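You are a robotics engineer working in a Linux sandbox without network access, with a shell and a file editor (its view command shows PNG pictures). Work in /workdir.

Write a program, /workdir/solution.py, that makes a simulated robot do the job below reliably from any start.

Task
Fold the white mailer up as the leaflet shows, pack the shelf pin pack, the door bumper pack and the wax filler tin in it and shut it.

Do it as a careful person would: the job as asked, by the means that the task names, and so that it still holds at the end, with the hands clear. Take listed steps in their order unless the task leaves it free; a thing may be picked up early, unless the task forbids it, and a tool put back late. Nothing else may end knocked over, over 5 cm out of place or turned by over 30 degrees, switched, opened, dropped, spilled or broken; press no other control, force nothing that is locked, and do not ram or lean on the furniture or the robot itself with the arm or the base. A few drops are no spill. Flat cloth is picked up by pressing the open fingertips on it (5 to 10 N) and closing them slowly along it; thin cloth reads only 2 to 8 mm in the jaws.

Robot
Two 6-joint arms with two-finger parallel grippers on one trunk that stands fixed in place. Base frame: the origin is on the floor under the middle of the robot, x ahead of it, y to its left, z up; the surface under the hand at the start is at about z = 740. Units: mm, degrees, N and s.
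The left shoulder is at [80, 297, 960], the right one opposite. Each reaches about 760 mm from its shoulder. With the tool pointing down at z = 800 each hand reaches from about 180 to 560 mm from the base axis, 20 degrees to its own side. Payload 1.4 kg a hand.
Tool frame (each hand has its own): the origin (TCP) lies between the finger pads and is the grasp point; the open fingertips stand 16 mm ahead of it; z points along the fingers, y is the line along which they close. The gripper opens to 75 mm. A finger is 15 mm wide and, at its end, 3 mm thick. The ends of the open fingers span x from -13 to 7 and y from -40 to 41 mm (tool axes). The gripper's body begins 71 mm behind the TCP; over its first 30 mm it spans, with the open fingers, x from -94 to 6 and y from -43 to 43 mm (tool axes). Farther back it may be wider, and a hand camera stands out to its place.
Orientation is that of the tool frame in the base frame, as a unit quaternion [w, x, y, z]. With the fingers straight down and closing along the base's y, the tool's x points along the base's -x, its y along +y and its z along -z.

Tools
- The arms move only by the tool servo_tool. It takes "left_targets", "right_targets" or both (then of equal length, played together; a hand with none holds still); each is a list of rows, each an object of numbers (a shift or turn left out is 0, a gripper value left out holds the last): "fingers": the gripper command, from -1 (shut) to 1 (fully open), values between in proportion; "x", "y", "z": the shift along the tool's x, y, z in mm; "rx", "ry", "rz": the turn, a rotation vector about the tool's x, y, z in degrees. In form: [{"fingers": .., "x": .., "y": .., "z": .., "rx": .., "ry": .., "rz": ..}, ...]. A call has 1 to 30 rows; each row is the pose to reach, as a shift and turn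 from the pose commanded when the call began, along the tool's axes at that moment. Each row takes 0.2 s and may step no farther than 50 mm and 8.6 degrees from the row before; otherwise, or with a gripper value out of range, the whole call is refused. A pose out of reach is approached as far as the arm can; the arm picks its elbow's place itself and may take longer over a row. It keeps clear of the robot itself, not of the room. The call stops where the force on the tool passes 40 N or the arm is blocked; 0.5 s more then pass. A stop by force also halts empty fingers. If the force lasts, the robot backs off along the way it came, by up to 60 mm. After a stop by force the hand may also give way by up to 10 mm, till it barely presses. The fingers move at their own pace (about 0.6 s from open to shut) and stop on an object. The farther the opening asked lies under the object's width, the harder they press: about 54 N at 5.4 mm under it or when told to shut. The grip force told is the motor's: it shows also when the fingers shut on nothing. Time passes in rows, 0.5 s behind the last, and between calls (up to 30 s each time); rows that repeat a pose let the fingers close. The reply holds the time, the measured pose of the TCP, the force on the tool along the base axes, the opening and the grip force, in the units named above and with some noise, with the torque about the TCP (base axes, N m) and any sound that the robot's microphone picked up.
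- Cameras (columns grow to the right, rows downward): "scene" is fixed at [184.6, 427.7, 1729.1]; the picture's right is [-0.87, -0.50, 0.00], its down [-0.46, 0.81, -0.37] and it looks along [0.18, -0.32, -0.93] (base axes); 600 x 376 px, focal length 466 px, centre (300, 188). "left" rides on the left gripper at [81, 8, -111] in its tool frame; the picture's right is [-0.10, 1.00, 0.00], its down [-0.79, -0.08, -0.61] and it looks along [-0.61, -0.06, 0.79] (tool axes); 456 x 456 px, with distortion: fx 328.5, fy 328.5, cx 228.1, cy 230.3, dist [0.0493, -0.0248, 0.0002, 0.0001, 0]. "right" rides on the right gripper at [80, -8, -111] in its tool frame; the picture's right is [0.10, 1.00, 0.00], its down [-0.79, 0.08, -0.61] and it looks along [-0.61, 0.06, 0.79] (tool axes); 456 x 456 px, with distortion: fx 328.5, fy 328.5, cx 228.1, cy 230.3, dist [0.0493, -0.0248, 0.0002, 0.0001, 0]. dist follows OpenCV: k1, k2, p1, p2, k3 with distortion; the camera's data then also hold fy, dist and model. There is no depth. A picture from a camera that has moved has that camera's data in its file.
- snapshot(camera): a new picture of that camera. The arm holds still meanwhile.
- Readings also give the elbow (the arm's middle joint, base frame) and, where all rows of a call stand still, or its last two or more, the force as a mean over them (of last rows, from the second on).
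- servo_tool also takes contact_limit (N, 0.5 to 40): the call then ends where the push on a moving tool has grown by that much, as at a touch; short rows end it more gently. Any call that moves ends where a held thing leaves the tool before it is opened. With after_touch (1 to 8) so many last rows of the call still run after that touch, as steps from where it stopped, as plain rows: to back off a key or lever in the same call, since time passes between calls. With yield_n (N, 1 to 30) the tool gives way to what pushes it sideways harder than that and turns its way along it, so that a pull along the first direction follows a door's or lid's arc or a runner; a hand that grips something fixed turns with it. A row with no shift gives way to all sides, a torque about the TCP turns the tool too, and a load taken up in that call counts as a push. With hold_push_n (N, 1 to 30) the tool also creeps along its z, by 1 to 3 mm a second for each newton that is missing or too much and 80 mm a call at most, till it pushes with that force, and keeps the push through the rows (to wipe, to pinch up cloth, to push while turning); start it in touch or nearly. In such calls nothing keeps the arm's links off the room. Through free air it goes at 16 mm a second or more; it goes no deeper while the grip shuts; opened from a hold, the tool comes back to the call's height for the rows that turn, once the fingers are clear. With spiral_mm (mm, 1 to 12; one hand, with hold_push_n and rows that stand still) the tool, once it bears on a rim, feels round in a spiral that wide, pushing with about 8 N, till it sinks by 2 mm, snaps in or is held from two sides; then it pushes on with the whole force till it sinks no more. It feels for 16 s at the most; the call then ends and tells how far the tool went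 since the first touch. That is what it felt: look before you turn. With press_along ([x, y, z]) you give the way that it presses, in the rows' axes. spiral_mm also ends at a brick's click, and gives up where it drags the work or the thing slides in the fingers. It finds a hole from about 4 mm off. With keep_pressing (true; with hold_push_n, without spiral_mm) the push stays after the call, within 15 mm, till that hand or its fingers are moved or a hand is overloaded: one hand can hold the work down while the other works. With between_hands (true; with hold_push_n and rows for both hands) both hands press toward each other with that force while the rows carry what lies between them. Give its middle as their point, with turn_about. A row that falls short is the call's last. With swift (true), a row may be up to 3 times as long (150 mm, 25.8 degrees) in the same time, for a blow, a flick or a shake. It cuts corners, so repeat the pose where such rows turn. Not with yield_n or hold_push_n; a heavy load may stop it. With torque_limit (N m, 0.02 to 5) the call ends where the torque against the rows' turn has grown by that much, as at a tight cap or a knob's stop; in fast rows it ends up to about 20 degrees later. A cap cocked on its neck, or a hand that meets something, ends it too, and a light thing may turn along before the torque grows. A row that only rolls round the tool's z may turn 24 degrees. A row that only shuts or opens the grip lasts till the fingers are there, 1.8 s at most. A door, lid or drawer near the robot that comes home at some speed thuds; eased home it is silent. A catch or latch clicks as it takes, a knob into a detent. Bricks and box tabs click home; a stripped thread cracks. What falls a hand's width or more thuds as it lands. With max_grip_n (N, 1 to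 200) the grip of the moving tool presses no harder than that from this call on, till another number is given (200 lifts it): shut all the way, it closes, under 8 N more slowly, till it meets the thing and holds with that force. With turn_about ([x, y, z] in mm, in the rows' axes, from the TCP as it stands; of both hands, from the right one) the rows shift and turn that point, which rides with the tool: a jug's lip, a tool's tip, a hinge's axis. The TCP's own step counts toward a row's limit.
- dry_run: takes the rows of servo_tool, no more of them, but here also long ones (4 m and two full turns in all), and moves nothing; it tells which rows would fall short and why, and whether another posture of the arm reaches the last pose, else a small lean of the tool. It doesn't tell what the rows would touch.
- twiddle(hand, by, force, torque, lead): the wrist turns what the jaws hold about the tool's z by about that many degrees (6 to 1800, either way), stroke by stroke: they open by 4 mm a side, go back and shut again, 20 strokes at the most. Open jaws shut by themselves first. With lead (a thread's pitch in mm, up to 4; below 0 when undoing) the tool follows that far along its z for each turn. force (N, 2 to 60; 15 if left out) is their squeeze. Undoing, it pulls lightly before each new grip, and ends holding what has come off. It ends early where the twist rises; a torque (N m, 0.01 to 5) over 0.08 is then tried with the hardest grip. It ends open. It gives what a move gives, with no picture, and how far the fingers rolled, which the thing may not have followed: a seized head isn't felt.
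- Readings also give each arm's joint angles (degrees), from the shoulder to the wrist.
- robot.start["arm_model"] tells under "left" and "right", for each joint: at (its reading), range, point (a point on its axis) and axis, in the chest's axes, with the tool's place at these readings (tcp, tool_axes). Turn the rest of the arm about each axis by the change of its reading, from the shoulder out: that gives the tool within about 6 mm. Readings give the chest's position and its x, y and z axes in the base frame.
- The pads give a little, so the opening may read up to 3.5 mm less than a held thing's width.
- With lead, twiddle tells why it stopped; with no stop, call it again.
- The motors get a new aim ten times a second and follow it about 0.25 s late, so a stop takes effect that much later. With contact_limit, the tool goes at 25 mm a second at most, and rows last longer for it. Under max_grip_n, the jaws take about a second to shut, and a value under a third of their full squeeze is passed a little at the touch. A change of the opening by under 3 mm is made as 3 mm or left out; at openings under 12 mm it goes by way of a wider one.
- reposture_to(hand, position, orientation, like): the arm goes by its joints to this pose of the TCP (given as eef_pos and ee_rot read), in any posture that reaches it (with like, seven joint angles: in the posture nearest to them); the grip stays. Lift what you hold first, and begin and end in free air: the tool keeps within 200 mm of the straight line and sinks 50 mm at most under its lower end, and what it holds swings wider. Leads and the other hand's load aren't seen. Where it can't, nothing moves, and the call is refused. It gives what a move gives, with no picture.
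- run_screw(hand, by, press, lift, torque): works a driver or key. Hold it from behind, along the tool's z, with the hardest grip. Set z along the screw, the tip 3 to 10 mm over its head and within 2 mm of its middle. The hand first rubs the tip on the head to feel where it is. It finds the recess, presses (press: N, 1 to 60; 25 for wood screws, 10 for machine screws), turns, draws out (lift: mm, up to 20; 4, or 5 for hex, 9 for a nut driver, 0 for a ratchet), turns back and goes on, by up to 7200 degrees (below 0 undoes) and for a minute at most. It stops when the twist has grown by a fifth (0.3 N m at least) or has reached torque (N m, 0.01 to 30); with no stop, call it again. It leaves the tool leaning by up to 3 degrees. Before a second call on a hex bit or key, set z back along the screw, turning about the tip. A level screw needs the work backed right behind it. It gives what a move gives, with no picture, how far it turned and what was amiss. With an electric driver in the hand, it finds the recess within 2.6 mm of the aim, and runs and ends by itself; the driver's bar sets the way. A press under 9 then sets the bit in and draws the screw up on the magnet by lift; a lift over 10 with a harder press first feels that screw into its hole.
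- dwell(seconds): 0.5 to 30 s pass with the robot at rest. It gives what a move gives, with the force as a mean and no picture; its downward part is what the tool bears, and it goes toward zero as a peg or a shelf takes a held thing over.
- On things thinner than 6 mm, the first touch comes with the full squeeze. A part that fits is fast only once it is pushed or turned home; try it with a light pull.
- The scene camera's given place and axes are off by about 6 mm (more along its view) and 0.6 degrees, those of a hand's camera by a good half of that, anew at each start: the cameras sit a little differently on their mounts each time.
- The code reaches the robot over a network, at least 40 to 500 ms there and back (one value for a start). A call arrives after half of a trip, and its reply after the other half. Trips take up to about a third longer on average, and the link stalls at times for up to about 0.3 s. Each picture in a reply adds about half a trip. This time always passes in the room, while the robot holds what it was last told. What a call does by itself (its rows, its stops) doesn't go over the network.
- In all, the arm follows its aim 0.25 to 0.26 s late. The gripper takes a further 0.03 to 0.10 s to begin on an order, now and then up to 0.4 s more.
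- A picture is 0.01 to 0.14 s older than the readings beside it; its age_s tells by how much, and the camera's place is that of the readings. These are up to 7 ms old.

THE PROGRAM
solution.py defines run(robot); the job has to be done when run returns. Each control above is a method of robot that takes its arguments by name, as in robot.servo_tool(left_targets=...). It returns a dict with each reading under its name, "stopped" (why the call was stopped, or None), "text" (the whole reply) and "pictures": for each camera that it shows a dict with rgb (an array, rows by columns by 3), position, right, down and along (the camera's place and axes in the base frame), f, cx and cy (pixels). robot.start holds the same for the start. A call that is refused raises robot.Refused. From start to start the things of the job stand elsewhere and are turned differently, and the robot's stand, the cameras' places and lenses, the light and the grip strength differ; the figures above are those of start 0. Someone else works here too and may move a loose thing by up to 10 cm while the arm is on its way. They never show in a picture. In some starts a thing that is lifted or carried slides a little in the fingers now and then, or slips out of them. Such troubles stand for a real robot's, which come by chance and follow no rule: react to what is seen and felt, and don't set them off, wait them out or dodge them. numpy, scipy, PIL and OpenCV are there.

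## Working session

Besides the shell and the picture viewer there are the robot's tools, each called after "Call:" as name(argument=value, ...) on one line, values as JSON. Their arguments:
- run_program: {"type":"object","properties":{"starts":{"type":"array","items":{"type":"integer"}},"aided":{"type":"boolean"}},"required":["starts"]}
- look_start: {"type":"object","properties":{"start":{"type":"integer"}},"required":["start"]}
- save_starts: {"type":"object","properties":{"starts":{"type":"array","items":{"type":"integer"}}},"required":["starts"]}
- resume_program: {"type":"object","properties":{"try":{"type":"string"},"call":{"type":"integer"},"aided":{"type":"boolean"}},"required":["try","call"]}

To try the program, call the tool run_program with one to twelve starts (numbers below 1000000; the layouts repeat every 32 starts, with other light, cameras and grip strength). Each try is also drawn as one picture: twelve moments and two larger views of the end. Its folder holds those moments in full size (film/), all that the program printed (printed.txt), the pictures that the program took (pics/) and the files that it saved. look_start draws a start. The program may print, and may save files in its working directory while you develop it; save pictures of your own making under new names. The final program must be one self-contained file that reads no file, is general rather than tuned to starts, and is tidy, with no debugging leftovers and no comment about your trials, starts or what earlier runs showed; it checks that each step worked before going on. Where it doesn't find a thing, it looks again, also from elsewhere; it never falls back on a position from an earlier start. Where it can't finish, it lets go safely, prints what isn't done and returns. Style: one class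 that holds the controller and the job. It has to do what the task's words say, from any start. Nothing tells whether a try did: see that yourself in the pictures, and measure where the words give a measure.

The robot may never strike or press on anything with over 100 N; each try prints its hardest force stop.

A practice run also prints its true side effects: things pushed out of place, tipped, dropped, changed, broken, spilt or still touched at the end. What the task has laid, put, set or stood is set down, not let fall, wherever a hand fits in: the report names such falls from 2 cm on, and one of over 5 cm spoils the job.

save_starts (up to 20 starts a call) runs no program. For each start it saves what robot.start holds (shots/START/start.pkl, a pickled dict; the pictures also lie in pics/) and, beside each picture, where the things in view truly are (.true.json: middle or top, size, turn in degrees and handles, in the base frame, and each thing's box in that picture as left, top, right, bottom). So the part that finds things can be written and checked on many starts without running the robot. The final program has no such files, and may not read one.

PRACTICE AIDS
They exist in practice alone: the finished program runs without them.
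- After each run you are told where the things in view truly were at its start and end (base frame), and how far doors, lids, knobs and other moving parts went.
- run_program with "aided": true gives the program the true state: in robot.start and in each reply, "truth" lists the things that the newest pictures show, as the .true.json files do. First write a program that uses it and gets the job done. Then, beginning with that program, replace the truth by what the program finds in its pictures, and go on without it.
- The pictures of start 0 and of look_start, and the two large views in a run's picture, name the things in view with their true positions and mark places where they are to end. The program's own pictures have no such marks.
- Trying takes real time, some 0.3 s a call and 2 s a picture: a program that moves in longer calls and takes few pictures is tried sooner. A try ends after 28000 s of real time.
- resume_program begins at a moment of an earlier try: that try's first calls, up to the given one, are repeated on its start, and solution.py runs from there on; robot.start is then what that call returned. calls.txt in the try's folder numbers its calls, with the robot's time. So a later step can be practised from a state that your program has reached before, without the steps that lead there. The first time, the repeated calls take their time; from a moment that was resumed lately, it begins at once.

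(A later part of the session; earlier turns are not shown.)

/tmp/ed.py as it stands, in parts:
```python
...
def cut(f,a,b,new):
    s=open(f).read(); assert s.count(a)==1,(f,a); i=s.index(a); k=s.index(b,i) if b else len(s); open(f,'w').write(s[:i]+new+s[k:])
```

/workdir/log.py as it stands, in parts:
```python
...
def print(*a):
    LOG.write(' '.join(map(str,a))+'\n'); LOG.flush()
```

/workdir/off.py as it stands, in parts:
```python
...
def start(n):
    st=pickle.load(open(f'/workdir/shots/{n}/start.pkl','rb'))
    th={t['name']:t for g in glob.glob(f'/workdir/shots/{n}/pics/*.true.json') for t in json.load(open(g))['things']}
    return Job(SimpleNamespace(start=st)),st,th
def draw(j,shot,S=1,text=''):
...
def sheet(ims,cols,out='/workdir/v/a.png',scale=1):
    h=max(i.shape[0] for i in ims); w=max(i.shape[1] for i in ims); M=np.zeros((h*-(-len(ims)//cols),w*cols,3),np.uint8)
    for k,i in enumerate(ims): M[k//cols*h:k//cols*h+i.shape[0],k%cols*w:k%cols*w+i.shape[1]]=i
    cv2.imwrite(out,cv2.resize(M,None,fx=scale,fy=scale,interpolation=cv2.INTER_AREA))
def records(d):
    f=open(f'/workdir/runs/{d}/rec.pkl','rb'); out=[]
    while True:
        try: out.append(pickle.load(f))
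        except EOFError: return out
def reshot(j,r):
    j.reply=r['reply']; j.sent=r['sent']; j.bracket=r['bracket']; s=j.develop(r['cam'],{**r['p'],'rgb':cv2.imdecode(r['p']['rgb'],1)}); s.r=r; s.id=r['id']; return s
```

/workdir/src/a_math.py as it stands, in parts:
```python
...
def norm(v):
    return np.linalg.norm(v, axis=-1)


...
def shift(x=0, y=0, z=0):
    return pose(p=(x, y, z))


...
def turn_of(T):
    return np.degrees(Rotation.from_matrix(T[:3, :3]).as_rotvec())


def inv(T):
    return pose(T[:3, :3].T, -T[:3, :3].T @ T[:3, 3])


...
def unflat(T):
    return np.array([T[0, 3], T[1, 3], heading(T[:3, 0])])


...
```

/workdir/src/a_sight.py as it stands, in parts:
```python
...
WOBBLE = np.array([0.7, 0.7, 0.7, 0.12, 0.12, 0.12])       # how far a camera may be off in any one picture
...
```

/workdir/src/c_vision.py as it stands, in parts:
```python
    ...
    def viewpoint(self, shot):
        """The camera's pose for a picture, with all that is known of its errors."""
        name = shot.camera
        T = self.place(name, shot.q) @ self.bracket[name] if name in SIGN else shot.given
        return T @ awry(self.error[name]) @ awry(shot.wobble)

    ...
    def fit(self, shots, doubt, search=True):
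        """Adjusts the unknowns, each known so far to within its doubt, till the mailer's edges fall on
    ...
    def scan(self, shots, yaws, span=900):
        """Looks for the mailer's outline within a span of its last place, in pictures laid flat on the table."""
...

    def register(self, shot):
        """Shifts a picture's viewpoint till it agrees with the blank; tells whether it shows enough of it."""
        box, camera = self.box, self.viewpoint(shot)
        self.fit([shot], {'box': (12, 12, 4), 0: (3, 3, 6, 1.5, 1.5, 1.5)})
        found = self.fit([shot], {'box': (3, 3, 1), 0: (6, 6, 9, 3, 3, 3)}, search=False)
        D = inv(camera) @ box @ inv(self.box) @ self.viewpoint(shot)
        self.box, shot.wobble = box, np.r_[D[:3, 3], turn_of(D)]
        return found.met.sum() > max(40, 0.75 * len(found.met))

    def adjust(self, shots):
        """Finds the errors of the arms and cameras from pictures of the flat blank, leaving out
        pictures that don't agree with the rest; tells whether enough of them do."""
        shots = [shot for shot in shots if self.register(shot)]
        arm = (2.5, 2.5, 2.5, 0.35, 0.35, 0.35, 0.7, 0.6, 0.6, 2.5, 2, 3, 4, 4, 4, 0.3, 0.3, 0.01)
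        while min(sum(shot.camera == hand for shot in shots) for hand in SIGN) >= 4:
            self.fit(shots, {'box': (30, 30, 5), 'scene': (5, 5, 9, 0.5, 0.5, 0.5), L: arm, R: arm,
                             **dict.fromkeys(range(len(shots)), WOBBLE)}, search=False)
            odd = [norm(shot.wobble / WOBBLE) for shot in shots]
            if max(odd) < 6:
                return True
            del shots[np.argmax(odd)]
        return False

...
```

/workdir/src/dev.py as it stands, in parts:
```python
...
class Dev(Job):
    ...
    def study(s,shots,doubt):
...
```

```bash
cd /workdir; cat src/a_math.py src/a_sight.py
```

```text
"""Folds a roll-end mailer from its flat blank, packs three things in it and shuts it.

Units are mm, degrees and N. The box frame stands on the table under the middle of the
mailer's floor, with +y toward the lid; its +x side is called right. A hinge frame has x
along the unfolded flap, y along the crease and z toward the inside of the box.
"""
import re
from contextlib import suppress
from itertools import islice, product
from types import SimpleNamespace

import cv2
import numpy as np
from scipy.spatial.transform import Rotation

L, R = 'left', 'right'
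SIGN = {L: 1, R: -1}
TABLE = 740.0
TIP = np.array([2.5, 0.0, 16.0])                    # middle between the fingertips, tool frame
PALM = np.array([6.0, 0.0, -71.0])                  # front edge of the gripper's body
LIMITS = np.array([[-148, 173], [-88, 118], [2, 175], [-88, 88], [2, 178], [-118, 118]], float)
BACKLASH = np.array([0.14, 0.05, 0, 0.05, 0.08, 0.05])   # how far each joint trails its motor ...
STICTION = np.array([0.38, 0.9, 0.7, 0.5, 0.28, 0.42]) + BACKLASH      # ... and its aim
GEARING = np.array([0.993] * 5 + [1])                    # degrees that a joint turns for each that is read
HOME = np.array([20, 40, 70, 60, 90, 0.0])               # a posture in the middle of the work
STIFFNESS = np.array([80.0, 80, 80, 10, 10, 10])         # N m per radian
DOWN = np.diag([-1.0, 1, -1])
PINS, BUMPERS, TIN = 'shelf pin pack', 'door bumper pack', 'wax filler tin'
SIZES = {PINS: (45, 70, 18), BUMPERS: (42, 60, 17), TIN: (48, 48, 18)}
HUES = {PINS: (133, 15, 0.14),                      # direction of log(red, blue over green), its leeway,
        BUMPERS: (309, 19, 0.26),                   # and its least strength
        TIN: (220, 22, 0.16)}
BERTHS = {PINS: (-42, 0, -90, (28, 32), -9),        # place in the box, the hand's heading there, how far it may
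          BUMPERS: (28, -19, 0, (18, 36), -3),      # lean that way, and its tilt away from the nearest wall
          TIN: (36, 29, -90, (40, 40), 3)}


def sin(a):
    return np.sin(np.radians(a))


def cos(a):
    return np.cos(np.radians(a))


def wrap(a):
    return (a + 180) % 360 - 180


def norm(v):
    return np.linalg.norm(v, axis=-1)


def heading(v):
    return np.degrees(np.arctan2(v[1], v[0]))


def pose(rot=np.eye(3), p=(0, 0, 0)):
    T = np.eye(4)
    T[:3, :3], T[:3, 3] = rot, p
    return T


def shift(x=0, y=0, z=0):
    return pose(p=(x, y, z))


def rx(a):
    return pose([[1, 0, 0], [0, cos(a), -sin(a)], [0, sin(a), cos(a)]])


def ry(a):
    return pose([[cos(a), 0, sin(a)], [0, 1, 0], [-sin(a), 0, cos(a)]])


def rz(a):
    return pose([[cos(a), -sin(a), 0], [sin(a), cos(a), 0], [0, 0, 1]])


def turn(v):
    return pose(Rotation.from_rotvec(np.radians(v)).as_matrix())


def awry(error):
    """The pose for a shift and a turn, given as six numbers."""
    return shift(*error[:3]) @ turn(error[3:6])


def turn_of(T):
    return np.degrees(Rotation.from_matrix(T[:3, :3]).as_rotvec())


def inv(T):
    return pose(T[:3, :3].T, -T[:3, :3].T @ T[:3, 3])


def apply(T, p):
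    return np.asarray(p, float) @ T[:3, :3].T + T[:3, 3]


def blend(A, B, t):
    """The tool pose a share t of the way from A to B, with the fingertips going straight."""
    T = A @ turn(t * turn_of(inv(A) @ B))
    return shift(*((1 - t) * apply(A, TIP) + t * apply(B, TIP) - apply(T, TIP))) @ T


def flat(x, y, yaw):
    return shift(x, y, TABLE) @ rz(yaw)


def unflat(T):
    return np.array([T[0, 3], T[1, 3], heading(T[:3, 0])])


def tool(camera, lean=0, toward=0):
    """Tool pose with the fingertips at the origin, pointing down, the camera at heading
    `camera`; its body then leans by `lean` to the heading `toward`."""
    return rz(toward) @ ry(lean) @ rz(camera - toward - 180) @ pose(DOWN) @ shift(*-TIP)


def links(hand, q):
    """Frames of the six joints and of the tool."""
    s = SIGN[hand]
    steps = [shift(60, 300 * s, 960) @ rz(-s * q[0]), shift(20) @ ry(q[1]),
             shift(z=264) @ ry(q[2] - 90), shift(245, 0, 60) @ ry(q[3] - 90),
             shift(z=-74) @ rx(s * (q[4] - 90)), rz(s * q[5]) @ pose(DOWN), shift(44, 0, 166.3)]
    frames = [steps[0]]
    for step in steps[1:]:
        frames.append(frames[-1] @ step)
    return frames


def forward(hand, q):
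    return links(hand, q)[-1]


def inverse(hand, T):
    """Joint angles for a tool pose, and how much room is left till the arm is stretched out."""
    s = SIGN[hand]
    w = apply(T, [-44, 0, -166.3]) - [60, 300 * s, 960]
    azimuth = heading(w)
    local = rz(-azimuth) @ T
    yaw = np.degrees(np.arcsin(np.clip(local[1, 2], -1, 1)))
    pitch = heading([-local[2, 2], -local[0, 2]])
    roll = heading((rx(-yaw) @ ry(-pitch) @ local @ pose(DOWN))[:3, 0])
    out, up = norm(w[:2]) - 20 + 74 * sin(pitch), w[2] + 74 * cos(pitch)
    upper, fore, span = 264, np.hypot(245, 60), np.hypot(out, up)
    inner = np.clip((upper ** 2 + span ** 2 - fore ** 2) / (2 * upper * span), -1, 1)
    bend = np.clip((span ** 2 - upper ** 2 - fore ** 2) / (2 * upper * fore), -1, 1)
    shoulder = heading([up, out]) - np.degrees(np.arccos(inner))
    elbow = np.degrees(np.arccos(bend)) + heading([245, 60])
    q = np.array([-s * azimuth, shoulder, elbow, pitch - shoulder - elbow + 180, 90 + s * yaw, s * roll])
    return q, (upper + fore - span) / 2


def jacobian(hand, q, point):
    """Metres that a point of the tool moves per radian of each joint."""
    s, F = SIGN[hand], links(hand, q)
    axes = [-s * F[0][:3, 2], F[1][:3, 1], F[2][:3, 1], F[3][:3, 1], s * F[4][:3, 0], -s * F[5][:3, 2]]
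    return np.cross(axes, apply(F[6], point) - [f[:3, 3] for f in F[:6]]).T / 1000


def spheres(hand, F):
    """Middles and radii of balls that roughly cover the hand, its camera and the forearm with link frames F."""
    middles = list(apply(F[6], [[0, 0, 0], [81, 8 * SIGN[hand], -111], [-44, 0, -60], [-44, 0, -120]]))
    middles += [F[4][:3, 3], F[3][:3, 3], (F[2][:3, 3] + F[3][:3, 3]) / 2]
    return np.array(middles), np.array([20, 30, 62, 55, 48, 45, 45])


def headroom(T):
    """How high the gripper's body and its camera stay over the table."""
    corners = [(x, y, -71) for x in (-94, 6) for y in (-43, 43)] + [(102, y, z) for y in (-29, 29) for z in (-99, -129)]
    return apply(T, corners)[:, 2].min() - TABLE


def clearance(q):
    """Least gap between the two arms, and between either and the robot's own bench or shoulders."""
    balls = [spheres(hand, links(hand, angles)) for hand, angles in q.items()]
    gaps = [(np.hypot(np.maximum(p[:, 0] - 165, 0), np.maximum(p[:, 2] - 845, 0)) - r).min() for p, r in balls]
    gaps += [(np.hypot(p[:4, 0] - 60, abs(p[:4, 1]) - 300) - r[:4] - 55).min() for p, r in balls]
    if len(balls) == 2:
        (a, ra), (b, rb) = balls
        gaps.append((norm(a[:, None] - b) - ra[:, None] - rb).min())
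    return min(gaps)


def build_panels():
    """name: (parent, hinge frame in the parent's frame, outline in its own frame)."""
    def mirrored(half):
        return half + [(x, -y) for x, y in half[::-1]]

    def sided(points, s):
        return [(x, s * y) for x, y in points][::s]

    ear = [(0, 2.6), (55.9, 3.4), (55.9, 46.7), (31.5, 60.2), (0, 62.4)]
    wing = [(0, 1.6), (18.7, 7.6), (28.7, 15.6), (38.7, 27.1), (55.5, 52.8), (55.5, 92.8), (0, 112.6)]
    panels = {
        'floor': (None, shift(z=1.5), mirrored([(-93.2, -61.5), (93.2, -61.5)])),
        'front': ('floor', shift(y=-61.5) @ rz(-90),
                  mirrored([(0, -90), (64.3, -90), (64.3, -11.2), (56.4, -7.9), (53.1, -0.1)])),
        'back': ('floor', shift(y=61.5) @ rz(90), mirrored([(0, -90), (64.9, -90)])),
        'lid': ('back', shift(64.9), mirrored([(0, -81.3), (119.9, -81.3)])),
        'tuck': ('lid', shift(119.9), mirrored([(0, -77), (36.7, -76.2), (51, -70.3), (56.9, -56)]))}
    for side, s in ((R, 1), (L, -1)):
        panels[side + ' outer'] = ('floor', shift(93.2 * s) @ rz(90 - 90 * s), mirrored([(0, -62.7), (65, -62.7)]))
        panels[side + ' top'] = (side + ' outer', shift(65), mirrored([(0, -58.7), (6.8, -58.7)]))
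        panels[side + ' inner'] = (side + ' top', shift(6.8), mirrored([(0, -58.6), (61.5, -55.7)]))
        panels[side + ' front ear'] = ('front', shift(y=90 * s) @ rz(90 * s), sided(ear, -s))
        panels[side + ' back ear'] = ('back', shift(y=-90 * s) @ rz(-90 * s), sided(ear, s))
        panels[side + ' wing'] = ('lid', shift(y=-81.3 * s) @ rz(-90 * s), sided(wing, s))
    return panels


PANELS = build_panels()

NAMES = list(PANELS)
WOBBLE = np.array([0.7, 0.7, 0.7, 0.12, 0.12, 0.12])       # how far a camera may be off in any one picture


def lineage(name):
    """A panel and all that it hangs on."""
    return [name] + lineage(PANELS[name][0]) if name else []


def unfolded(name):
    """A panel's frame in the flat blank."""
    return unfolded(PANELS[name][0]) @ PANELS[name][1] if name else np.eye(4)


def build_blank():
    """A map of the flat blank that holds each panel's number, and points along the panels' rims:
    the number, the place, the outward direction and whether the card is cut there."""
    chart, rims = np.full((900, 1000), -1, np.int32), []
    outlines = [(k, apply(unfolded(name), np.c_[o, np.zeros(len(o))])) for k, (name, (_, _, o)) in enumerate(PANELS.items())]
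    slots = [(0, np.array([(x + a, y + b, 1.5) for a, b in ((-2.1, -12.2), (-2.1, 12.2), (2.1, 12.2), (2.1, -12.2))]))
             for x in (-85.9, 85.9) for y in (-32.2, 32.2)]
    for i, (k, outline) in enumerate(outlines + slots):
        cv2.fillPoly(chart, [(outline[:, :2] * 2 + (500, 270)).round().astype(np.int32)], k if i < len(outlines) else -1)
        sense = np.sign(cv2.contourArea(outline[:, :2].astype(np.float32), True)) * (1 if i < len(outlines) else -1)
        for a, b in zip(outline, np.roll(outline, -1, 0)):
            n = int(norm(b - a) / 5)
            rims += [(k, a + (b - a) * (j + 0.5) / n, sense * np.cross(b - a, (0, 0, 1)) / norm(b - a)) for j in range(n)]
    owner, place, outward = map(np.array, zip(*rims))
    return chart, SimpleNamespace(owner=owner, place=place, outward=outward, cut=charted(chart, place + outward) < 0)


def charted(chart, p):
    column, row = np.clip(p[..., 0] * 2 + 500.5, 0, 999), np.clip(p[..., 1] * 2 + 270.5, 0, 899)
    return chart[row.astype(int), column.astype(int)]


CHART, RIMS = build_blank()
UNFOLD = np.array([inv(unfolded(name)) for name in NAMES])
CARRIES = {name: np.array([name in lineage(other) for other in NAMES]) for name in NAMES}


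def unit(v):
    return v / np.maximum(norm(v), 1e-9)[..., None]


def dot(a, b):
    return (a * b).sum(-1)


def cuboid(xs, ys, zs):
    return list(product(xs, ys, zs))


def arm_parts(F, gap):
    """Corners of convex parts that cover the arm with link frames F, the fingers and their body last."""
    fingers = [cuboid((-3, 8), (s * (gap / 2 - 1), s * (gap / 2 + 4)), [17])
               + cuboid((-45, 8), (s * (gap / 2 - 1), s * (gap / 2 + 30)), [-71]) for s in (1, -1)]
    parts = [(1, cuboid((-45, 45), (-45, 45), (-60, 300))), (2, cuboid((-40, 275), (-36, 36), (0, 92))),
             (3, cuboid((-40, 85), (-38, 38), (-108, 30))), (6, cuboid((-82, -6), (-38, 38), (-200, -100))),
             (6, cuboid((0, 106), (-30, 30), (-135, -92))), (6, cuboid((-94, 9), (-55, 55), (-101, -62)))]
    return [apply(F[k], corners) for k, corners in parts + [(6, finger) for finger in fingers]]


def pixels(shot, camera, points):
    """Where points lie in a picture, and how far before the camera."""
    p = apply(inv(camera), points)
    return p[..., :2] / np.maximum(p[..., 2:], 8) * shot.f + shot.centre, p[..., 2]


def pierce(frames, eye, points):
    """For each panel and point: how far before the point the line of sight meets that panel."""
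    back = np.linalg.inv(frames)
    origin = back[:, None, :3, :3] @ eye + back[:, None, :3, 3] - (0, 0, 1.5)
    ray = (points - eye) @ back[:, :3, :3].transpose(0, 2, 1)
    t = -origin[..., 2] / np.where(abs(ray[..., 2]) < 1e-6, 1e-6, ray[..., 2])
    met = (charted(CHART, origin + t[..., None] * ray) == np.arange(len(frames))[:, None]) & (t > 0)
    return np.where(met, (1 - t) * norm(points - eye), -np.inf)


def visible_edges(frames, shot, camera):
    """Points of the mailer at which a picture should step from bright to dark: their panels, their
    places, and the pixels that each moves toward the dark side per mm in space."""
    eye, n = camera[:3, 3], len(RIMS.owner)
    owner, cut, side = np.tile(RIMS.owner, 2), np.tile(RIMS.cut, 2), np.repeat([1.0, -1.0], n)
    turned = frames[owner, :3, :3]
    place = dot(turned, np.tile(RIMS.place, (2, 1))[:, None]) + frames[owner, :3, 3]
    outward, face = dot(turned, np.tile(RIMS.outward, (2, 1))[:, None]), turned[:, :, 2] * side[:, None]
    place += 1.5 * face * cut[:, None]
    uv, depth = pixels(shot, camera, place)
    across = unit(np.cross(place - eye, np.cross(face, outward)))
    dark = cut * (dot(eye - place, outward) > 0) * 3 * abs(dot(across, face)) * shot.f / np.maximum(depth, 1)
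    facing = dot(unit(eye - place), face) > np.where(cut, 0, np.where(owner, 0.22, 1))     # creases show less well
    band = dark > np.where(facing, 1.5, 0.6)            # the dark cut face shows; a narrow one only before other card
    across *= np.sign(dot(across, np.where(band[:, None], -face, outward)))[:, None]
    place += 1.5 * across * ~cut[:, None]
    keep = (band | facing) & (depth > 30) & (uv > 0).all(1) & (uv < shot.size).all(1)
    owner, place, across, band, dark, depth, cut = (a[keep] for a in (owner, place, across, band, dark, depth, cut))
    hits = pierce(frames, eye, place + across * np.where(cut, 0.8, 2)[:, None])
    hits[owner, np.arange(len(owner))] = -np.inf
    nearest = hits.max(0)
    keep = np.where(band, (nearest < 3) & ((dark > 1.5) | (nearest > -1e6)), nearest < -1e6)
    slope = across * (shot.f / depth / norm(across @ camera[:3, :2]))[:, None]
    return owner[keep], place[keep], slope[keep]


def steps_near(shot, uv, way, reach):
    """The four best steps from bright to dark along a line through each point: how many pixels
    off they lie, and how clear they are, from 0 to 1."""
    run = np.arange(-reach - 2, reach + 3)
    spots = (uv[:, None] + way[:, None] * run[:, None]).astype(np.float32)
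    aside = (way[:, None, ::-1] * (1.2, -1.2)).astype(np.float32)
    level = sum(cv2.remap(shot.light, spots + k * aside, None, cv2.INTER_LINEAR, borderMode=cv2.BORDER_REPLICATE)
                for k in (-1, 0, 1)) / 3
    fall = level[:, :-2] - level[:, 2:]
    before, here, after = fall[:, :-2], fall[:, 1:-1], fall[:, 2:]
    free = cv2.remap(shot.free, spots, None, cv2.INTER_NEAREST)[:, 2:-2]
    clear = np.clip((here - 0.04) / 0.2, 0, 1) * (here >= before) * (here > after) * free
    off = run[2:-2] + np.clip(0.5 * (before - after) / np.minimum(before - 2 * here + after, -1e-6), -0.5, 0.5)
    best = np.argsort(-clear * (1 + here / 10 - abs(off) / reach / 2), 1)[:, :4]
    return np.take_along_axis(off, best, 1), np.take_along_axis(clear, best, 1), free[:, reach] > 0


def outline_of(name, yaw):
    """A thing's outline about its middle."""
    width, length, _ = SIZES[name]
    if name == TIN:
        return width / 2 * np.c_[cos(np.arange(0, 360, 15)), sin(np.arange(0, 360, 15))]
    return np.array([(-1, -1), (1, -1), (1, 1), (-1, 1)]) * (width / 2, length / 2) @ rz(-yaw)[:2, :2]


def room_at(place, outlines):
    """How far a place on the table lies from the nearest of some outlines."""
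    return min(-cv2.pointPolygonTest(outline, (float(place[0]), float(place[1])), True) for outline in outlines)


class Trouble(Exception):
    """A step cannot be carried out or did not work."""
```

```bash
cd /workdir; cat > t70.py <<'E'
from off import *
d=sys.argv[1] if len(sys.argv)>1 else '063_start197'
rec=records(d)
j,_,_=start(0)
sh=[r for r in rec if r['kind']=='shot']
st=[r for r in rec if r['kind']=='study']
print([ (r['id']) for r in sh[:22]])
shots=[reshot(j,r) for r in sh[:18]]
first=shots[0]; 
j.scan([first,shots[1]],range(-180,180,4)); print(j.study([shots[1]],5),unflat(j.box),sh[1]['B'])
ims=[]
for s in shots[1:]:
    box=j.box
    ok=j.register(s); print(s.id,ok,s.wobble)
    ims.append(draw(j,s,1,f'{s.id} {ok}'))
sheet(ims,5,scale=0.6)
E
python3 t70.py
```

```text
[(0, 'scene'), (3, 'scene'), (5, 'left'), (7, 'left'), (9, 'left'), (11, 'left'), (13, 'left'), (15, 'left'), (17, 'left'), (21, 'right'), (23, 'right'), (25, 'right'), (27, 'right'), (29, 'right'), (31, 'right'), (33, 'right'), (37, 'scene'), (38, 'scene'), (40, 'left'), (42, 'left'), (44, 'left'), (46, 'left')]
1.0 [ 417.5  214.3 -141.9] (416.0, 228.0, -142.0, 0)
(3, 'scene') True [ 7.5 -1.3  2.3 -0.1 -0.4  0.1]
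(5, 'left') True [-13.9 -10.8   1.2  -3.2  -0.7  -1.1]
(7, 'left') True [-17.4   1.3  -4.2  -3.2   1.2  -0.9]
(9, 'left') True [-19.8   9.3  12.8  -2.6   2.4   1.4]
(11, 'left') True [-8.3  8.6 21.6  0.5  2.4  2.8]
(13, 'left') True [-8.7 19.5 13.7  1.8  2.7  1.4]
(15, 'left') True [-15.7  13.2  15.9  -1.9   2.6   1.7]
(17, 'left') True [-21.1  -3.5   7.3  -3.5   0.3  -0.1]
(21, 'right') False [ 77.1  -0.7  -4.2   0.1 -12.8   9.5]
(23, 'right') False [-21.2 -35.8 -23.8   2.    0.3  -0.9]
(25, 'right') True [ -8.2  -5.8 -15.4   5.3   1.6   4.5]
(27, 'right') False [ 47.9  -3.6 -14.5  -0.4 -10.8   6.8]
(29, 'right') False [-22.5   6.3  15.7  -0.3   5.7  -1.8]
(31, 'right') False [-29.2   4.3  -5.1   4.4   5.7  -2.2]
(33, 'right') False [ 9.4 -2.2  6.7  1.7  2.1  2. ]
(37, 'scene') True [ 7.5  0.  15.3 -0.1 -0.4  0.1]
(38, 'scene') True [ 7.4 -0.  15.3 -0.1 -0.4  0.1]
```

View /workdir/v/a.png

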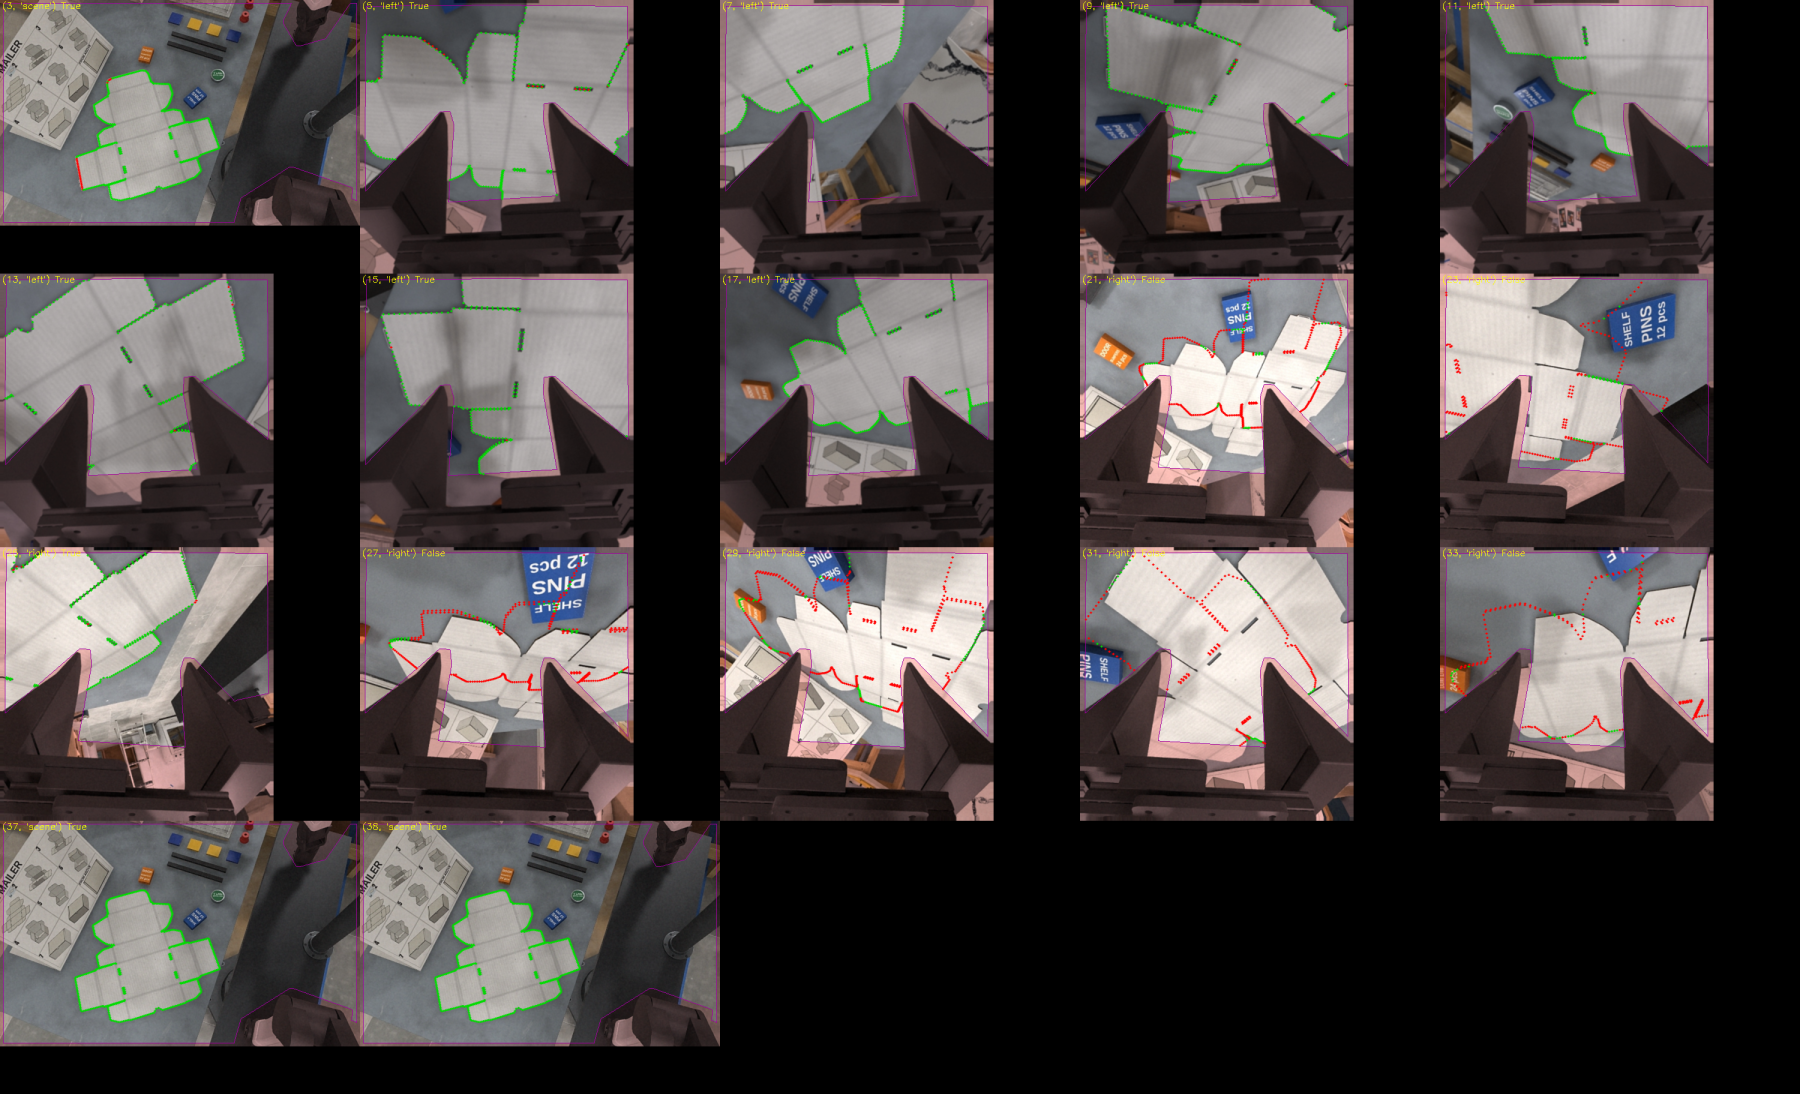

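```bash
cd /workdir; python3 - <<'E'
from ed import *
cut(V,'    def register(self, shot):','    def adjust(self, shots):','''    def register(self, shot):
        """Shifts a picture's viewpoint till it agrees with the blank; tells whether it shows enough of it."""
        box, camera = self.box, self.viewpoint(shot)
        for start in sorted(product((0, 35, -35), repeat=2), key=norm):
            self.box, shot.wobble = shift(*start) @ box, np.zeros(6)
            with suppress(Trouble):
                self.fit([shot], {'box': (12, 12, 4), 0: (3, 3, 6, 1.5, 1.5, 1.5)})
                found = self.fit([shot], {'box': (3, 3, 1), 0: (6, 6, 9, 3, 3, 3)}, search=False)
                if found.met.sum() > max(40, 0.75 * len(found.met)):
                    D = inv(camera) @ box @ inv(self.box) @ self.viewpoint(shot)
                    self.box, shot.wobble = box, np.r_[D[:3, 3], turn_of(D)]
                    return True
        self.box = box
        return False

''')
E
cat ed.py; cat > t71.py <<'E'
from off import *
for d in sys.argv[1:]:
    rec=records(d)
    j,_,_=start(0)
    sh=[r for r in rec if r['kind']=='shot']
    n=[i for i,r in enumerate(sh) if r['cam']=='scene'][2]
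    shots=[reshot(j,r) for r in sh[:n]]
    t0=time.time()
    j.scan(shots[:2],range(-180,180,4)); j.study([shots[1]],5); shots[1].wobble[:]=0
    res=[]; reg=j.register
    def r2(s): ok=reg(s); res.append(s.camera[0].upper() if ok else s.camera[0]); return ok
    j.register=r2
    ok=j.adjust(shots[1:])
    print(d[-8:],''.join(res),ok,'L',j.error[L][6:12],'R',j.error[R][6:12],'odd %.1f'%max(norm(s.wobble/WOBBLE) for s,c in zip(shots[1:],res) if c.isupper()),'%.0fs'%(time.time()-t0),flush=True)
E
python3 t71.py 063_start197 063_start196
```

```text
A,B,C,D,E,F,V=['/workdir/src/'+x for x in('a_math.py','b_motion.py','c_vision.py','d_steps.py','e_pack.py','f_lid.py','dev.py')]
def sub(f,a,b):
    s=open(f).read(); assert s.count(a)==1,(f,s.count(a),a); open(f,'w').write(s.replace(a,b))
def cut(f,a,b,new):
    s=open(f).read(); assert s.count(a)==1,(f,a); i=s.index(a); k=s.index(b,i) if b else len(s); open(f,'w').write(s[:i]+new+s[k:])
start197 SLLLLLLLrrRrrrr False L [0. 0. 0. 0. 0. 0.] R [0. 0. 0. 0. 0. 0.] odd 64.9 6s
start196 SLLLLLLLRRRRRRR True L [-0.   0.3  0.4 -0.2 -1.5 -0.4] R [ 0.2  0.6  0.1  3.8  1.3 -2.8] odd 2.0 6sTraceback (most recent call last):
  File "<stdin>", line 2, in <module>
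  File "/workdir/ed.py", line 5, in cut
    s=open(f).read(); assert s.count(a)==1,(f,a); i=s.index(a); k=s.index(b,i) if b else len(s); open(f,'w').write(s[:i]+new+s[k:])
                             ^^^^^^^^^^^^^
AssertionError: ('/workdir/src/dev.py', '    def register(self, shot):')
```

```bash
cd /workdir; python3 - <<'E'
from ed import *
cut(C,'    def register(self, shot):','    def adjust(self, shots):','''    def register(self, shot):
        """Shifts a picture's viewpoint till it agrees with the blank; tells whether it shows enough of it."""
        box, camera = self.box, self.viewpoint(shot)
        for start in sorted(product((0, 35, -35), repeat=2), key=norm):
            self.box, shot.wobble = shift(*start) @ box, np.zeros(6)
            with suppress(Trouble):
                self.fit([shot], {'box': (12, 12, 4), 0: (3, 3, 6, 1.5, 1.5, 1.5)})
                found = self.fit([shot], {'box': (3, 3, 1), 0: (6, 6, 9, 3, 3, 3)}, search=False)
                if found.met.sum() > max(40, 0.75 * len(found.met)):
                    D = inv(camera) @ box @ inv(self.box) @ self.viewpoint(shot)
                    self.box, shot.wobble = box, np.r_[D[:3, 3], turn_of(D)]
                    return True
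        self.box = box
        return False

''')
E
python3 t71.py 063_start197; ls runs | wc -l; ls runs/*/rec.pkl | wc -l
```

```text
start197 SLLLLLLLRRRRRRR True L [ 0.1  0.3  0.1 -3.1  2.5  0. ] R [ 0.7  1.4  0.2  5.4  1.3 -0.1] odd 2.1 7s
153
93
```

```bash
cd /workdir; (python3 t71.py $(ls -d runs/05[3-8]_*/ runs/063_*/ | while read d; do [ -f $d/rec.pkl ] && basename $d; done) > /tmp/t71.out 2>&1 &); cat ex/chaos.py; cat sumlog.py; grep -h "TROUBLE" runs/063_*/log.txt | cut -c1-200
```

```text
_note=Dev.note
def note(s,tag,hand=None):
    _note(s,tag,hand)
    if not hasattr(s,'inject') and s.robot.B:
        k=min(POS,key=lambda n:norm(np.subtract(POS[n],s.robot.B[:2]))); s.inject=list(INJ.get(k,[])); print('  inject',k,s.inject)
    step=[f.name for f in traceback.extract_stack() if f.name.startswith('step_')]
    for i in getattr(s,'inject',[]):
        if step and step[-1]=='step_'+i[0] and str(tag).startswith(i[1]): s.inject.remove(i); raise Trouble('injected '+i[1])
Dev.note=note
_jaws=Job.jaws
def jaws(s,lid,bend,depth,*a):
    if lid>=45 and ('lid','real') in s.inject: bend=84; depth=30; s.spoilt=1
    return _jaws(s,lid,bend,depth,*a)
Dev.jaws=jaws
_rec=Job.recover
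def rec(s):
    if getattr(s,'spoilt',0) and ('lid','real') in s.inject: s.inject.remove(('lid','real'))
    _rec(s)
Dev.recover=rec
INJ={4:[('front','over'),('right_side','jaws'),('lid','real')],
5:[('front_ears','over'),('left_side','jaws'),('wings','over')],
6:[('crease_sides','tilted'),('left_side','rolled'),('tuck','over')],
7:[('back_ears','over'),('right_side','rolled'),('lid','real')],
8:[('left_side','raised'),('right_side','lifted'),('pack','down')],
9:[('left_side','held'),('pack','gripped'),('wings','gripped')],
10:[('left_side','lifted'),('right_side','jaws'),('lid','(62')],
11:[('carry','gripped'),('left_side','jaws'),('lid','(18')],
12:[('turn','dragged'),('front','pinched'),('right_side','18'),('lid','real')],
13:[('front','gripped'),('left_side','13'),('wings','pinned')],
14:[('back_ears','pinched'),('right_side','gripped'),('tuck','gripped')],
15:[('front_ears','gripped'),('left_side','gripped'),('lid','pressed')]}
# sumlog.py RUN [step...] : summary of all starts of a run; with steps: the full lines of those steps
import sys,glob,re
run=sys.argv[1]; want=sys.argv[2:]
for f in sorted(glob.glob(f'runs/{run}*/log.txt'),key=lambda f:int(re.search(r'start(\d+)',f)[1])):
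    t=open(f).read(); parts=re.split(r'^== (\w+) ',t,flags=re.M); S=dict(zip(parts[1::2],parts[2::2]))
    print('#'+re.search(r'start(\d+)',f)[1],'->',parts[-2],parts[-1].split('\n')[0],'CRASH '+t[t.find('  File'):][-200:].replace('\n',' ') if '  File' in t and 'Trouble(' not in t else '')
    if want:
        for w in want: print(re.sub(r'stopped in row \d+ ','',S.get(w,'')).rstrip())
        continue
    o=[]; n=lambda s,p:len(re.findall(p,S.get(s,'')))
    rest=lambda s,k:'/'.join(re.findall(r'look (?:pinch_up|stand_up|twist_in|fold_wing|raise_back|step_tuck|step_lid) [^\n]*? '+k+r'=(-?\d+)',S.get(s,'')))
    for s,k in(('front','front'),('front_ears','rfe'),('front_ears','lfe'),('crease_sides','ri'),('crease_sides','li'),('back_ears','rbe'),('back_ears','lbe'),('wings','rw'),('wings','lw'),('tuck','tuck'),('lid','lid')):
        if s in S: o.append(k+' '+rest(s,k))
    for s in('left_side','right_side'):
        if s in S: o.append(s[0].upper()+':'+''.join('|' if 'shut' in l else 'j' if 'jaws' in l else '*' if 'click' in l else '.' for l in S[s].split('\n') if re.search(r'\] (shut|jaws|\d\d [lr] )|click,|!! +click',l)))
    print('  fetch',n('clear','fetch'),n('pack','fetch'),'drag',n('turn','look drag')//2,'carry',n('carry','gripped'),'; '.join(o))
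    for s in S:
        for l in S[s].split('\n'):
            if re.search('TROUBLE|FIX|LOST|NONE|thud',l): print('   ',s,re.sub(r'\s+',' ',l)[:150])
    it=re.findall(r'items (.*)',t)
    if it: print('   ',re.sub(r'\.|(?<=\[) +','',re.sub(r'\s+',' ',it[-1])))
  [90] TROUBLE there is no room to fold the blank @ step_clear:1403
  [215] TROUBLE injected over @ note:2042 stand_up:1204 step_front:1415
  [520] TROUBLE injected jaws @ note:2042 latch:1356 roll_side:1327 step_right_side:1487
  [543] TROUBLE the mailer is not to be seen @ study:795 study:1988 look:776 recover:1886 rec:2052
  [559] TROUBLE the mailer is not to be seen @ study:795 study:1988 look:776 recover:1886 rec:2052
  [107] TROUBLE the pictures of the blank do not agree @ calibrate:921 calibrate:2009 step_calibrate:1377
  [217] TROUBLE the pictures of the blank do not agree @ calibrate:921 calibrate:2009 step_calibrate:1377
  [327] TROUBLE the pictures of the blank do not agree @ calibrate:921 calibrate:2009 step_calibrate:1377
  [216] TROUBLE injected tilted @ note:2042 pinch_up:1159 crease:1173 step_crease_sides:1442
  [399] TROUBLE injected rolled @ note:2042 roll_side:1319 lock:1452
  [419] TROUBLE the left hand has not got hold of the card @ take:1119 latch:1345 roll_side:1327 lock:1452
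  [637] TROUBLE injected over @ note:2042 step_tuck:1747
  [695] TROUBLE stopped in row 4 (left hand): the arm was blocked (hand on something outside); the commanded pose is now the m @ close_in:570 lower_lid:1815 step_lid:1830
  [716] TROUBLE the mailer is not to be seen @ study:795 study:1988 look:776 recover:1886 rec:2052
  [732] TROUBLE the mailer is not to be seen @ study:795 study:1988 look:776 recover:1886 rec:2052
  [231] TROUBLE injected over @ note:2042 stand_up:1204 step_back_ears:1446
  [394] TROUBLE injected rolled @ note:2042 roll_side:1319 step_right_side:1487
  [456] TROUBLE the right hand has not got hold of the card @ take:1119 latch:1345 roll_side:1327 step_right_side:1487
  [518] TROUBLE the right hand has not got hold of the card @ take:1119 latch:1345 roll_side:1327 step_right_side:1487
  [317] TROUBLE injected raised @ note:2042 raise_back:1264 step_left_side:1463
  [441] TROUBLE injected lifted @ note:2042 lift_side:1291 step_right_side:1484
  [539] TROUBLE injected down @ note:2042 put:1581 pack:1666 step_pack:1682
  [733] TROUBLE a finger is caught on the edge of the lid @ lower_lid:1809 step_lid:1830
  [349] TROUBLE injected held @ note:2042 step_left_side:1473
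  [372] TROUBLE the mailer is not to be seen @ study:795 study:1988 look:776 recover:1886 rec:2052
  [388] TROUBLE the mailer is not to be seen @ study:795 study:1988 look:776 recover:1886 rec:2052
  [348] TROUBLE injected lifted @ note:2042 lift_side:1291 lock:1451
  [412] TROUBLE injected jaws @ note:2042 latch:1356 roll_side:1327 step_right_side:1487
  [435] TROUBLE the mailer is not to be seen @ study:795 study:1988 look:776 recover:1886 rec:2052
  [451] TROUBLE the mailer is not to be seen @ study:795 study:1988 look:776 recover:1886 rec:2052
  [79] TROUBLE stopped in row 2 (left hand): the force on the tool passed its limit at 40 N (the readings are from after the  @ pinch_up:1150 crease:1173 stand_up:1195 step_front:1415
  [247] TROUBLE injected gripped @ note:2042 take:1120 take_flap:1186 step_carry:1423
  [512] TROUBLE injected jaws @ note:2042 latch:1356 roll_side:1327 lock:1452
  [746] TROUBLE injected (18 @ note:2042 follow:1794 lower_lid:1805 step_lid:1830
  [123] TROUBLE injected pinched @ note:2042 pinch_up:1155 crease:1173 stand_up:1195 step_front:1415
  [153] TROUBLE the left hand has not got hold of the card @ take:1119 take_flap:1186 stand_up:1201 step_front:1415
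  [496] TROUBLE injected 18 @ note:2042 bear:1342 latch:1361 roll_side:1327 step_right_side:1487
  [639] TROUBLE the right side does not click into its slots @ roll_side:1330 step_right_side:1487
  [774] TROUBLE the right side does not click into its slots @ roll_side:1330 step_right_side:1487
  [170] TROUBLE injected gripped @ note:2042 take:1120 take_flap:1186 stand_up:1201 step_front:1415
  [437] TROUBLE injected 13 @ note:2042 bear:1342 latch:1361 roll_side:1327 lock:1452
  [618] TROUBLE injected pinned @ note:2042 pin:1700 step_wings:1724
  [261] TROUBLE injected pinched @ note:2042 pinch_up:1155 crease:1173 stand_up:1195 step_back_ears:1446
  [453] TROUBLE injected gripped @ note:2042 take:1120 lift_side:1288 step_right_side:1484
  [671] TROUBLE injected gripped @ note:2042 take:1120 step_tuck:1745
  [148] TROUBLE injected gripped @ note:2042 take:1120 twist:1221 twist_in:1240 step_front_ears:1435
  [351] TROUBLE injected gripped @ note:2042 take:1120 raise_back:1261 step_left_side:1463
  [750] TROUBLE injected pressed @ note:2042 step_lid:1837
```

```bash
cd /workdir; sed -n '/== clear/,/== turn/p' runs/063_start196/log.txt | cut -c1-150; echo; sed -n '/== front /,/== carry/p' runs/063_start203/log.txt | cut -c1-170 | head -14; echo;  sed -n '/== front /,/== carry/p' runs/063_start204/log.txt | cut -c1-170 | head -40
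```

```text
== clear [40] t=63
[40] fetch shelf pin pack to (np.float64(467.0), np.float64(-72.0)) by [(266, 24)] 
[42] sight shel [501. -14. 176.] e[-3.  1. -1.]
[47] gripped r [218 144 0] e[2 1 -5] F[3 -2 3] g43.8/15
[54] down r [285 134 7] e[1 -3 2] F[1 -1 6] g43.8/14
[59] sight shel [464. -74. 120.] e[-6. -1.  0.]
[59] fetch door bumper pack to (np.float64(547.0), np.float64(-122.0)) by [(184, 36)] 
[61] sight door [700.  -7.   2.] e[64. 20. 89.]
[62] fetch door bumper pack to (np.float64(547.0), np.float64(-122.0)) by [] 
[64] sight door NONE 
[67] sight door [633. -26.  94.] e[-3.  1.  1.]
[67] fetch door bumper pack to (np.float64(547.0), np.float64(-122.0)) by [(184, 36)] 
[69] sight door [659. -15.  86.] e[23. 12. -7.]
[70] fetch door bumper pack to (np.float64(547.0), np.float64(-122.0)) by [] 
[72] sight door [635. -25.  94.] e[-1.  2.  1.]
[73] fetch door bumper pack to (np.float64(547.0), np.float64(-122.0)) by [(184, 36)] 
[75] sight door [707. -18.   2.] e[78. 18. 84.]
[76] fetch door bumper pack to (np.float64(547.0), np.float64(-122.0)) by [] 
[78] sight door NONE 
[81] sight door [619. -39. 100.] e[-10.  -3.   2.]
[81] fetch door bumper pack to (np.float64(547.0), np.float64(-122.0)) by [(190, 30)] 
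[83] sight door [681.  -8.   8.] e[ 52.  28. -90.]
[84] fetch door bumper pack to (np.float64(547.0), np.float64(-122.0)) by [] 
[86] sight door [642.  -9.  98.] e[13. 27.  0.]
[87] fetch door bumper pack to (np.float64(547.0), np.float64(-122.0)) by [] 
[89] sight door [632. -30.  98.] e[3. 6. 0.]
  [90] TROUBLE there is no room to fold the blank @ step_clear:1403
[93] then l [-105 -488 199] e[7 -1 1] F[1 0 0] g74.9/0
[93] then r [386 94 117] e[-2 1 2] F[-2 2 0] g74.6/0
[101] look recover 1.00 
[104] look recover 0.99 
[106] look recover 0.99 
[115] fetch door bumper pack to (np.float64(547.0), np.float64(-122.0)) by [(188, 36)] 
[117] sight door [629. -33.  98.] e[0. 3. 0.]
[121] landed r [183 277 14] e[-2 2 9] F[-1 2 2] g65.9/0
[125] sight shel [464. -73. 120.] e[-6.  0.  0.]
[125] sight door [621. -38. 100.] e[-8. -2.  2.]
[125] sight wax  [ 380. -120.    0.] e[-3.  2.  0.]
[125] fetch door bumper pack to (np.float64(547.0), np.float64(-122.0)) by [(190, 36)] 
[127] sight door [627. -34.  98.] e[-2.  2.  0.]
[132] gripped r [189 273 3] e[2 -1 -2] F[1 -2 1] g40.6/16
[139] down r [299 235 7] e[1 2 2] F[-1 1 0] g40.6/15
[144] sight door [ 550. -123.  112.] e[-4.  2.  2.]
== turn [144] t=226

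== front [71] t=120
[74] look pinch_up 0.99 
[78] squeezed l [-36 -94 -3] e[-1 -3 -3] F[1 -3 13] g65.2/14
  [79] !! stopped in row 2 (left hand): the force on the tool passed its limit a 
  [79] TROUBLE stopped in row 2 (left hand): the force on the tool passed its limit at 40 N (the readings are from after the  @ pinch_up:1150 crease:1173 stand_up:1195 st
[82] then l [-35 -95 0] e[0 0 0] F[1 0 0] g61.2/0 front:1
[82] then r [-74 -679 200] e[0 0 0] F[0 1 1] g0.0/0
[92] look recover 1.00 front=0(+0~20)? 
[95] look recover 1.00 front=-0(-1~2) 
[97] look recover 1.00 
[109] look pinch_up 1.00 front=1(+0~2) 
[115] squeezed l [-37 -94 -2] e[-2 -3 -3] F[-1 -2 11] g64.1/15
[116] pinched l [-37 -94 -2] e[-2 -3 -3] F[0 -3 12] g64.1/14
[117] tilted l [-37 -71 7] e[-2 11 -19] F[1 -1 11] g24.5/0 front:5

== front [114] t=230
[117] look pinch_up 1.00 
[122] squeezed l [-31 -95 1] e[4 -3 0] F[1 -2 13] g61.2/9 front:1
[123] pinched l [-31 -95 1] e[4 -3 0] F[0 -2 15] g61.2/9
  [123] TROUBLE injected pinched @ note:2042 pinch_up:1155 crease:1173 stand_up:1195 step_front:1415
[126] then l [-31 -95 1] e[4 -3 0] F[0 -2 15] g61.2/9
[126] then r [-130 -670 205] e[0 -2 5] F[-1 1 0] g0.0/0
[136] look recover 0.97 front=33(+0~2)?  B(415,176,-9,0) front:0
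[139] look recover 0.95 front=42(+42~2) 
[141] look recover 0.95 front=46(+46~2) 
  [153] TROUBLE the left hand has not got hold of the card @ take:1119 take_flap:1186 stand_up:1201 step_front:1415
[156] then l [-36 -81 26] e[-1 3 -1] F[0 1 0] g0.0/0
[156] then r [-115 -700 207] e[0 0 1] F[0 1 0] g0.0/0
[166] look recover 0.99 front=-2(+0~2)? 
[169] look recover 0.99 
[171] look recover 0.99 
[183] look pinch_up 0.99 front=-1(-1~2) 
[189] squeezed l [-36 -95 1] e[-1 -3 0] F[1 -3 14] g65.2/15
[190] squeezed l [-36 -95 1] e[-1 -4 0] F[1 -3 15] g61.8/11
[191] pinched l [-36 -95 1] e[-1 -4 0] F[2 -3 13] g61.8/11
[192] tilted l [-36 -83 24] e[-1 -2 -1] F[-1 -2 18] g61.5/8 front:49
[198] look pinch_up 0.97 front=24(-0~2)  front:24
[202] look pinch_up 0.98 front=24(-0~2) 
[208] pinched l [-33 -91 4] e[2 -4 1] F[1 -2 13] g59.4/14 front:24
[209] tilted l [-34 -70 28] e[1 -1 -2] F[-1 -3 16] g56.3/7 front:90
[215] look pinch_up 0.95 front=49(-0~2)  B(415,178,-9,0) front:50
[219] gripped l [-36 -79 28] e[-1 4 0] F[-1 1 -1] g2.3/32 front:51
[220] over l [-35 -31 27] e[1 0 11] F[-4 -2 11] g4.9/33 B(416,186,-9,4) front:144 lfe:-12 back:4 rfe:-12
[226] look stand_up 0.94 front=90(+0~2) rfe=-19(+0~2) lfe=-20(-1~8)  B(414,182,-9,0) front:90 lfe:-19 back:-0 rfe:-19
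== carry [226] t=459
```

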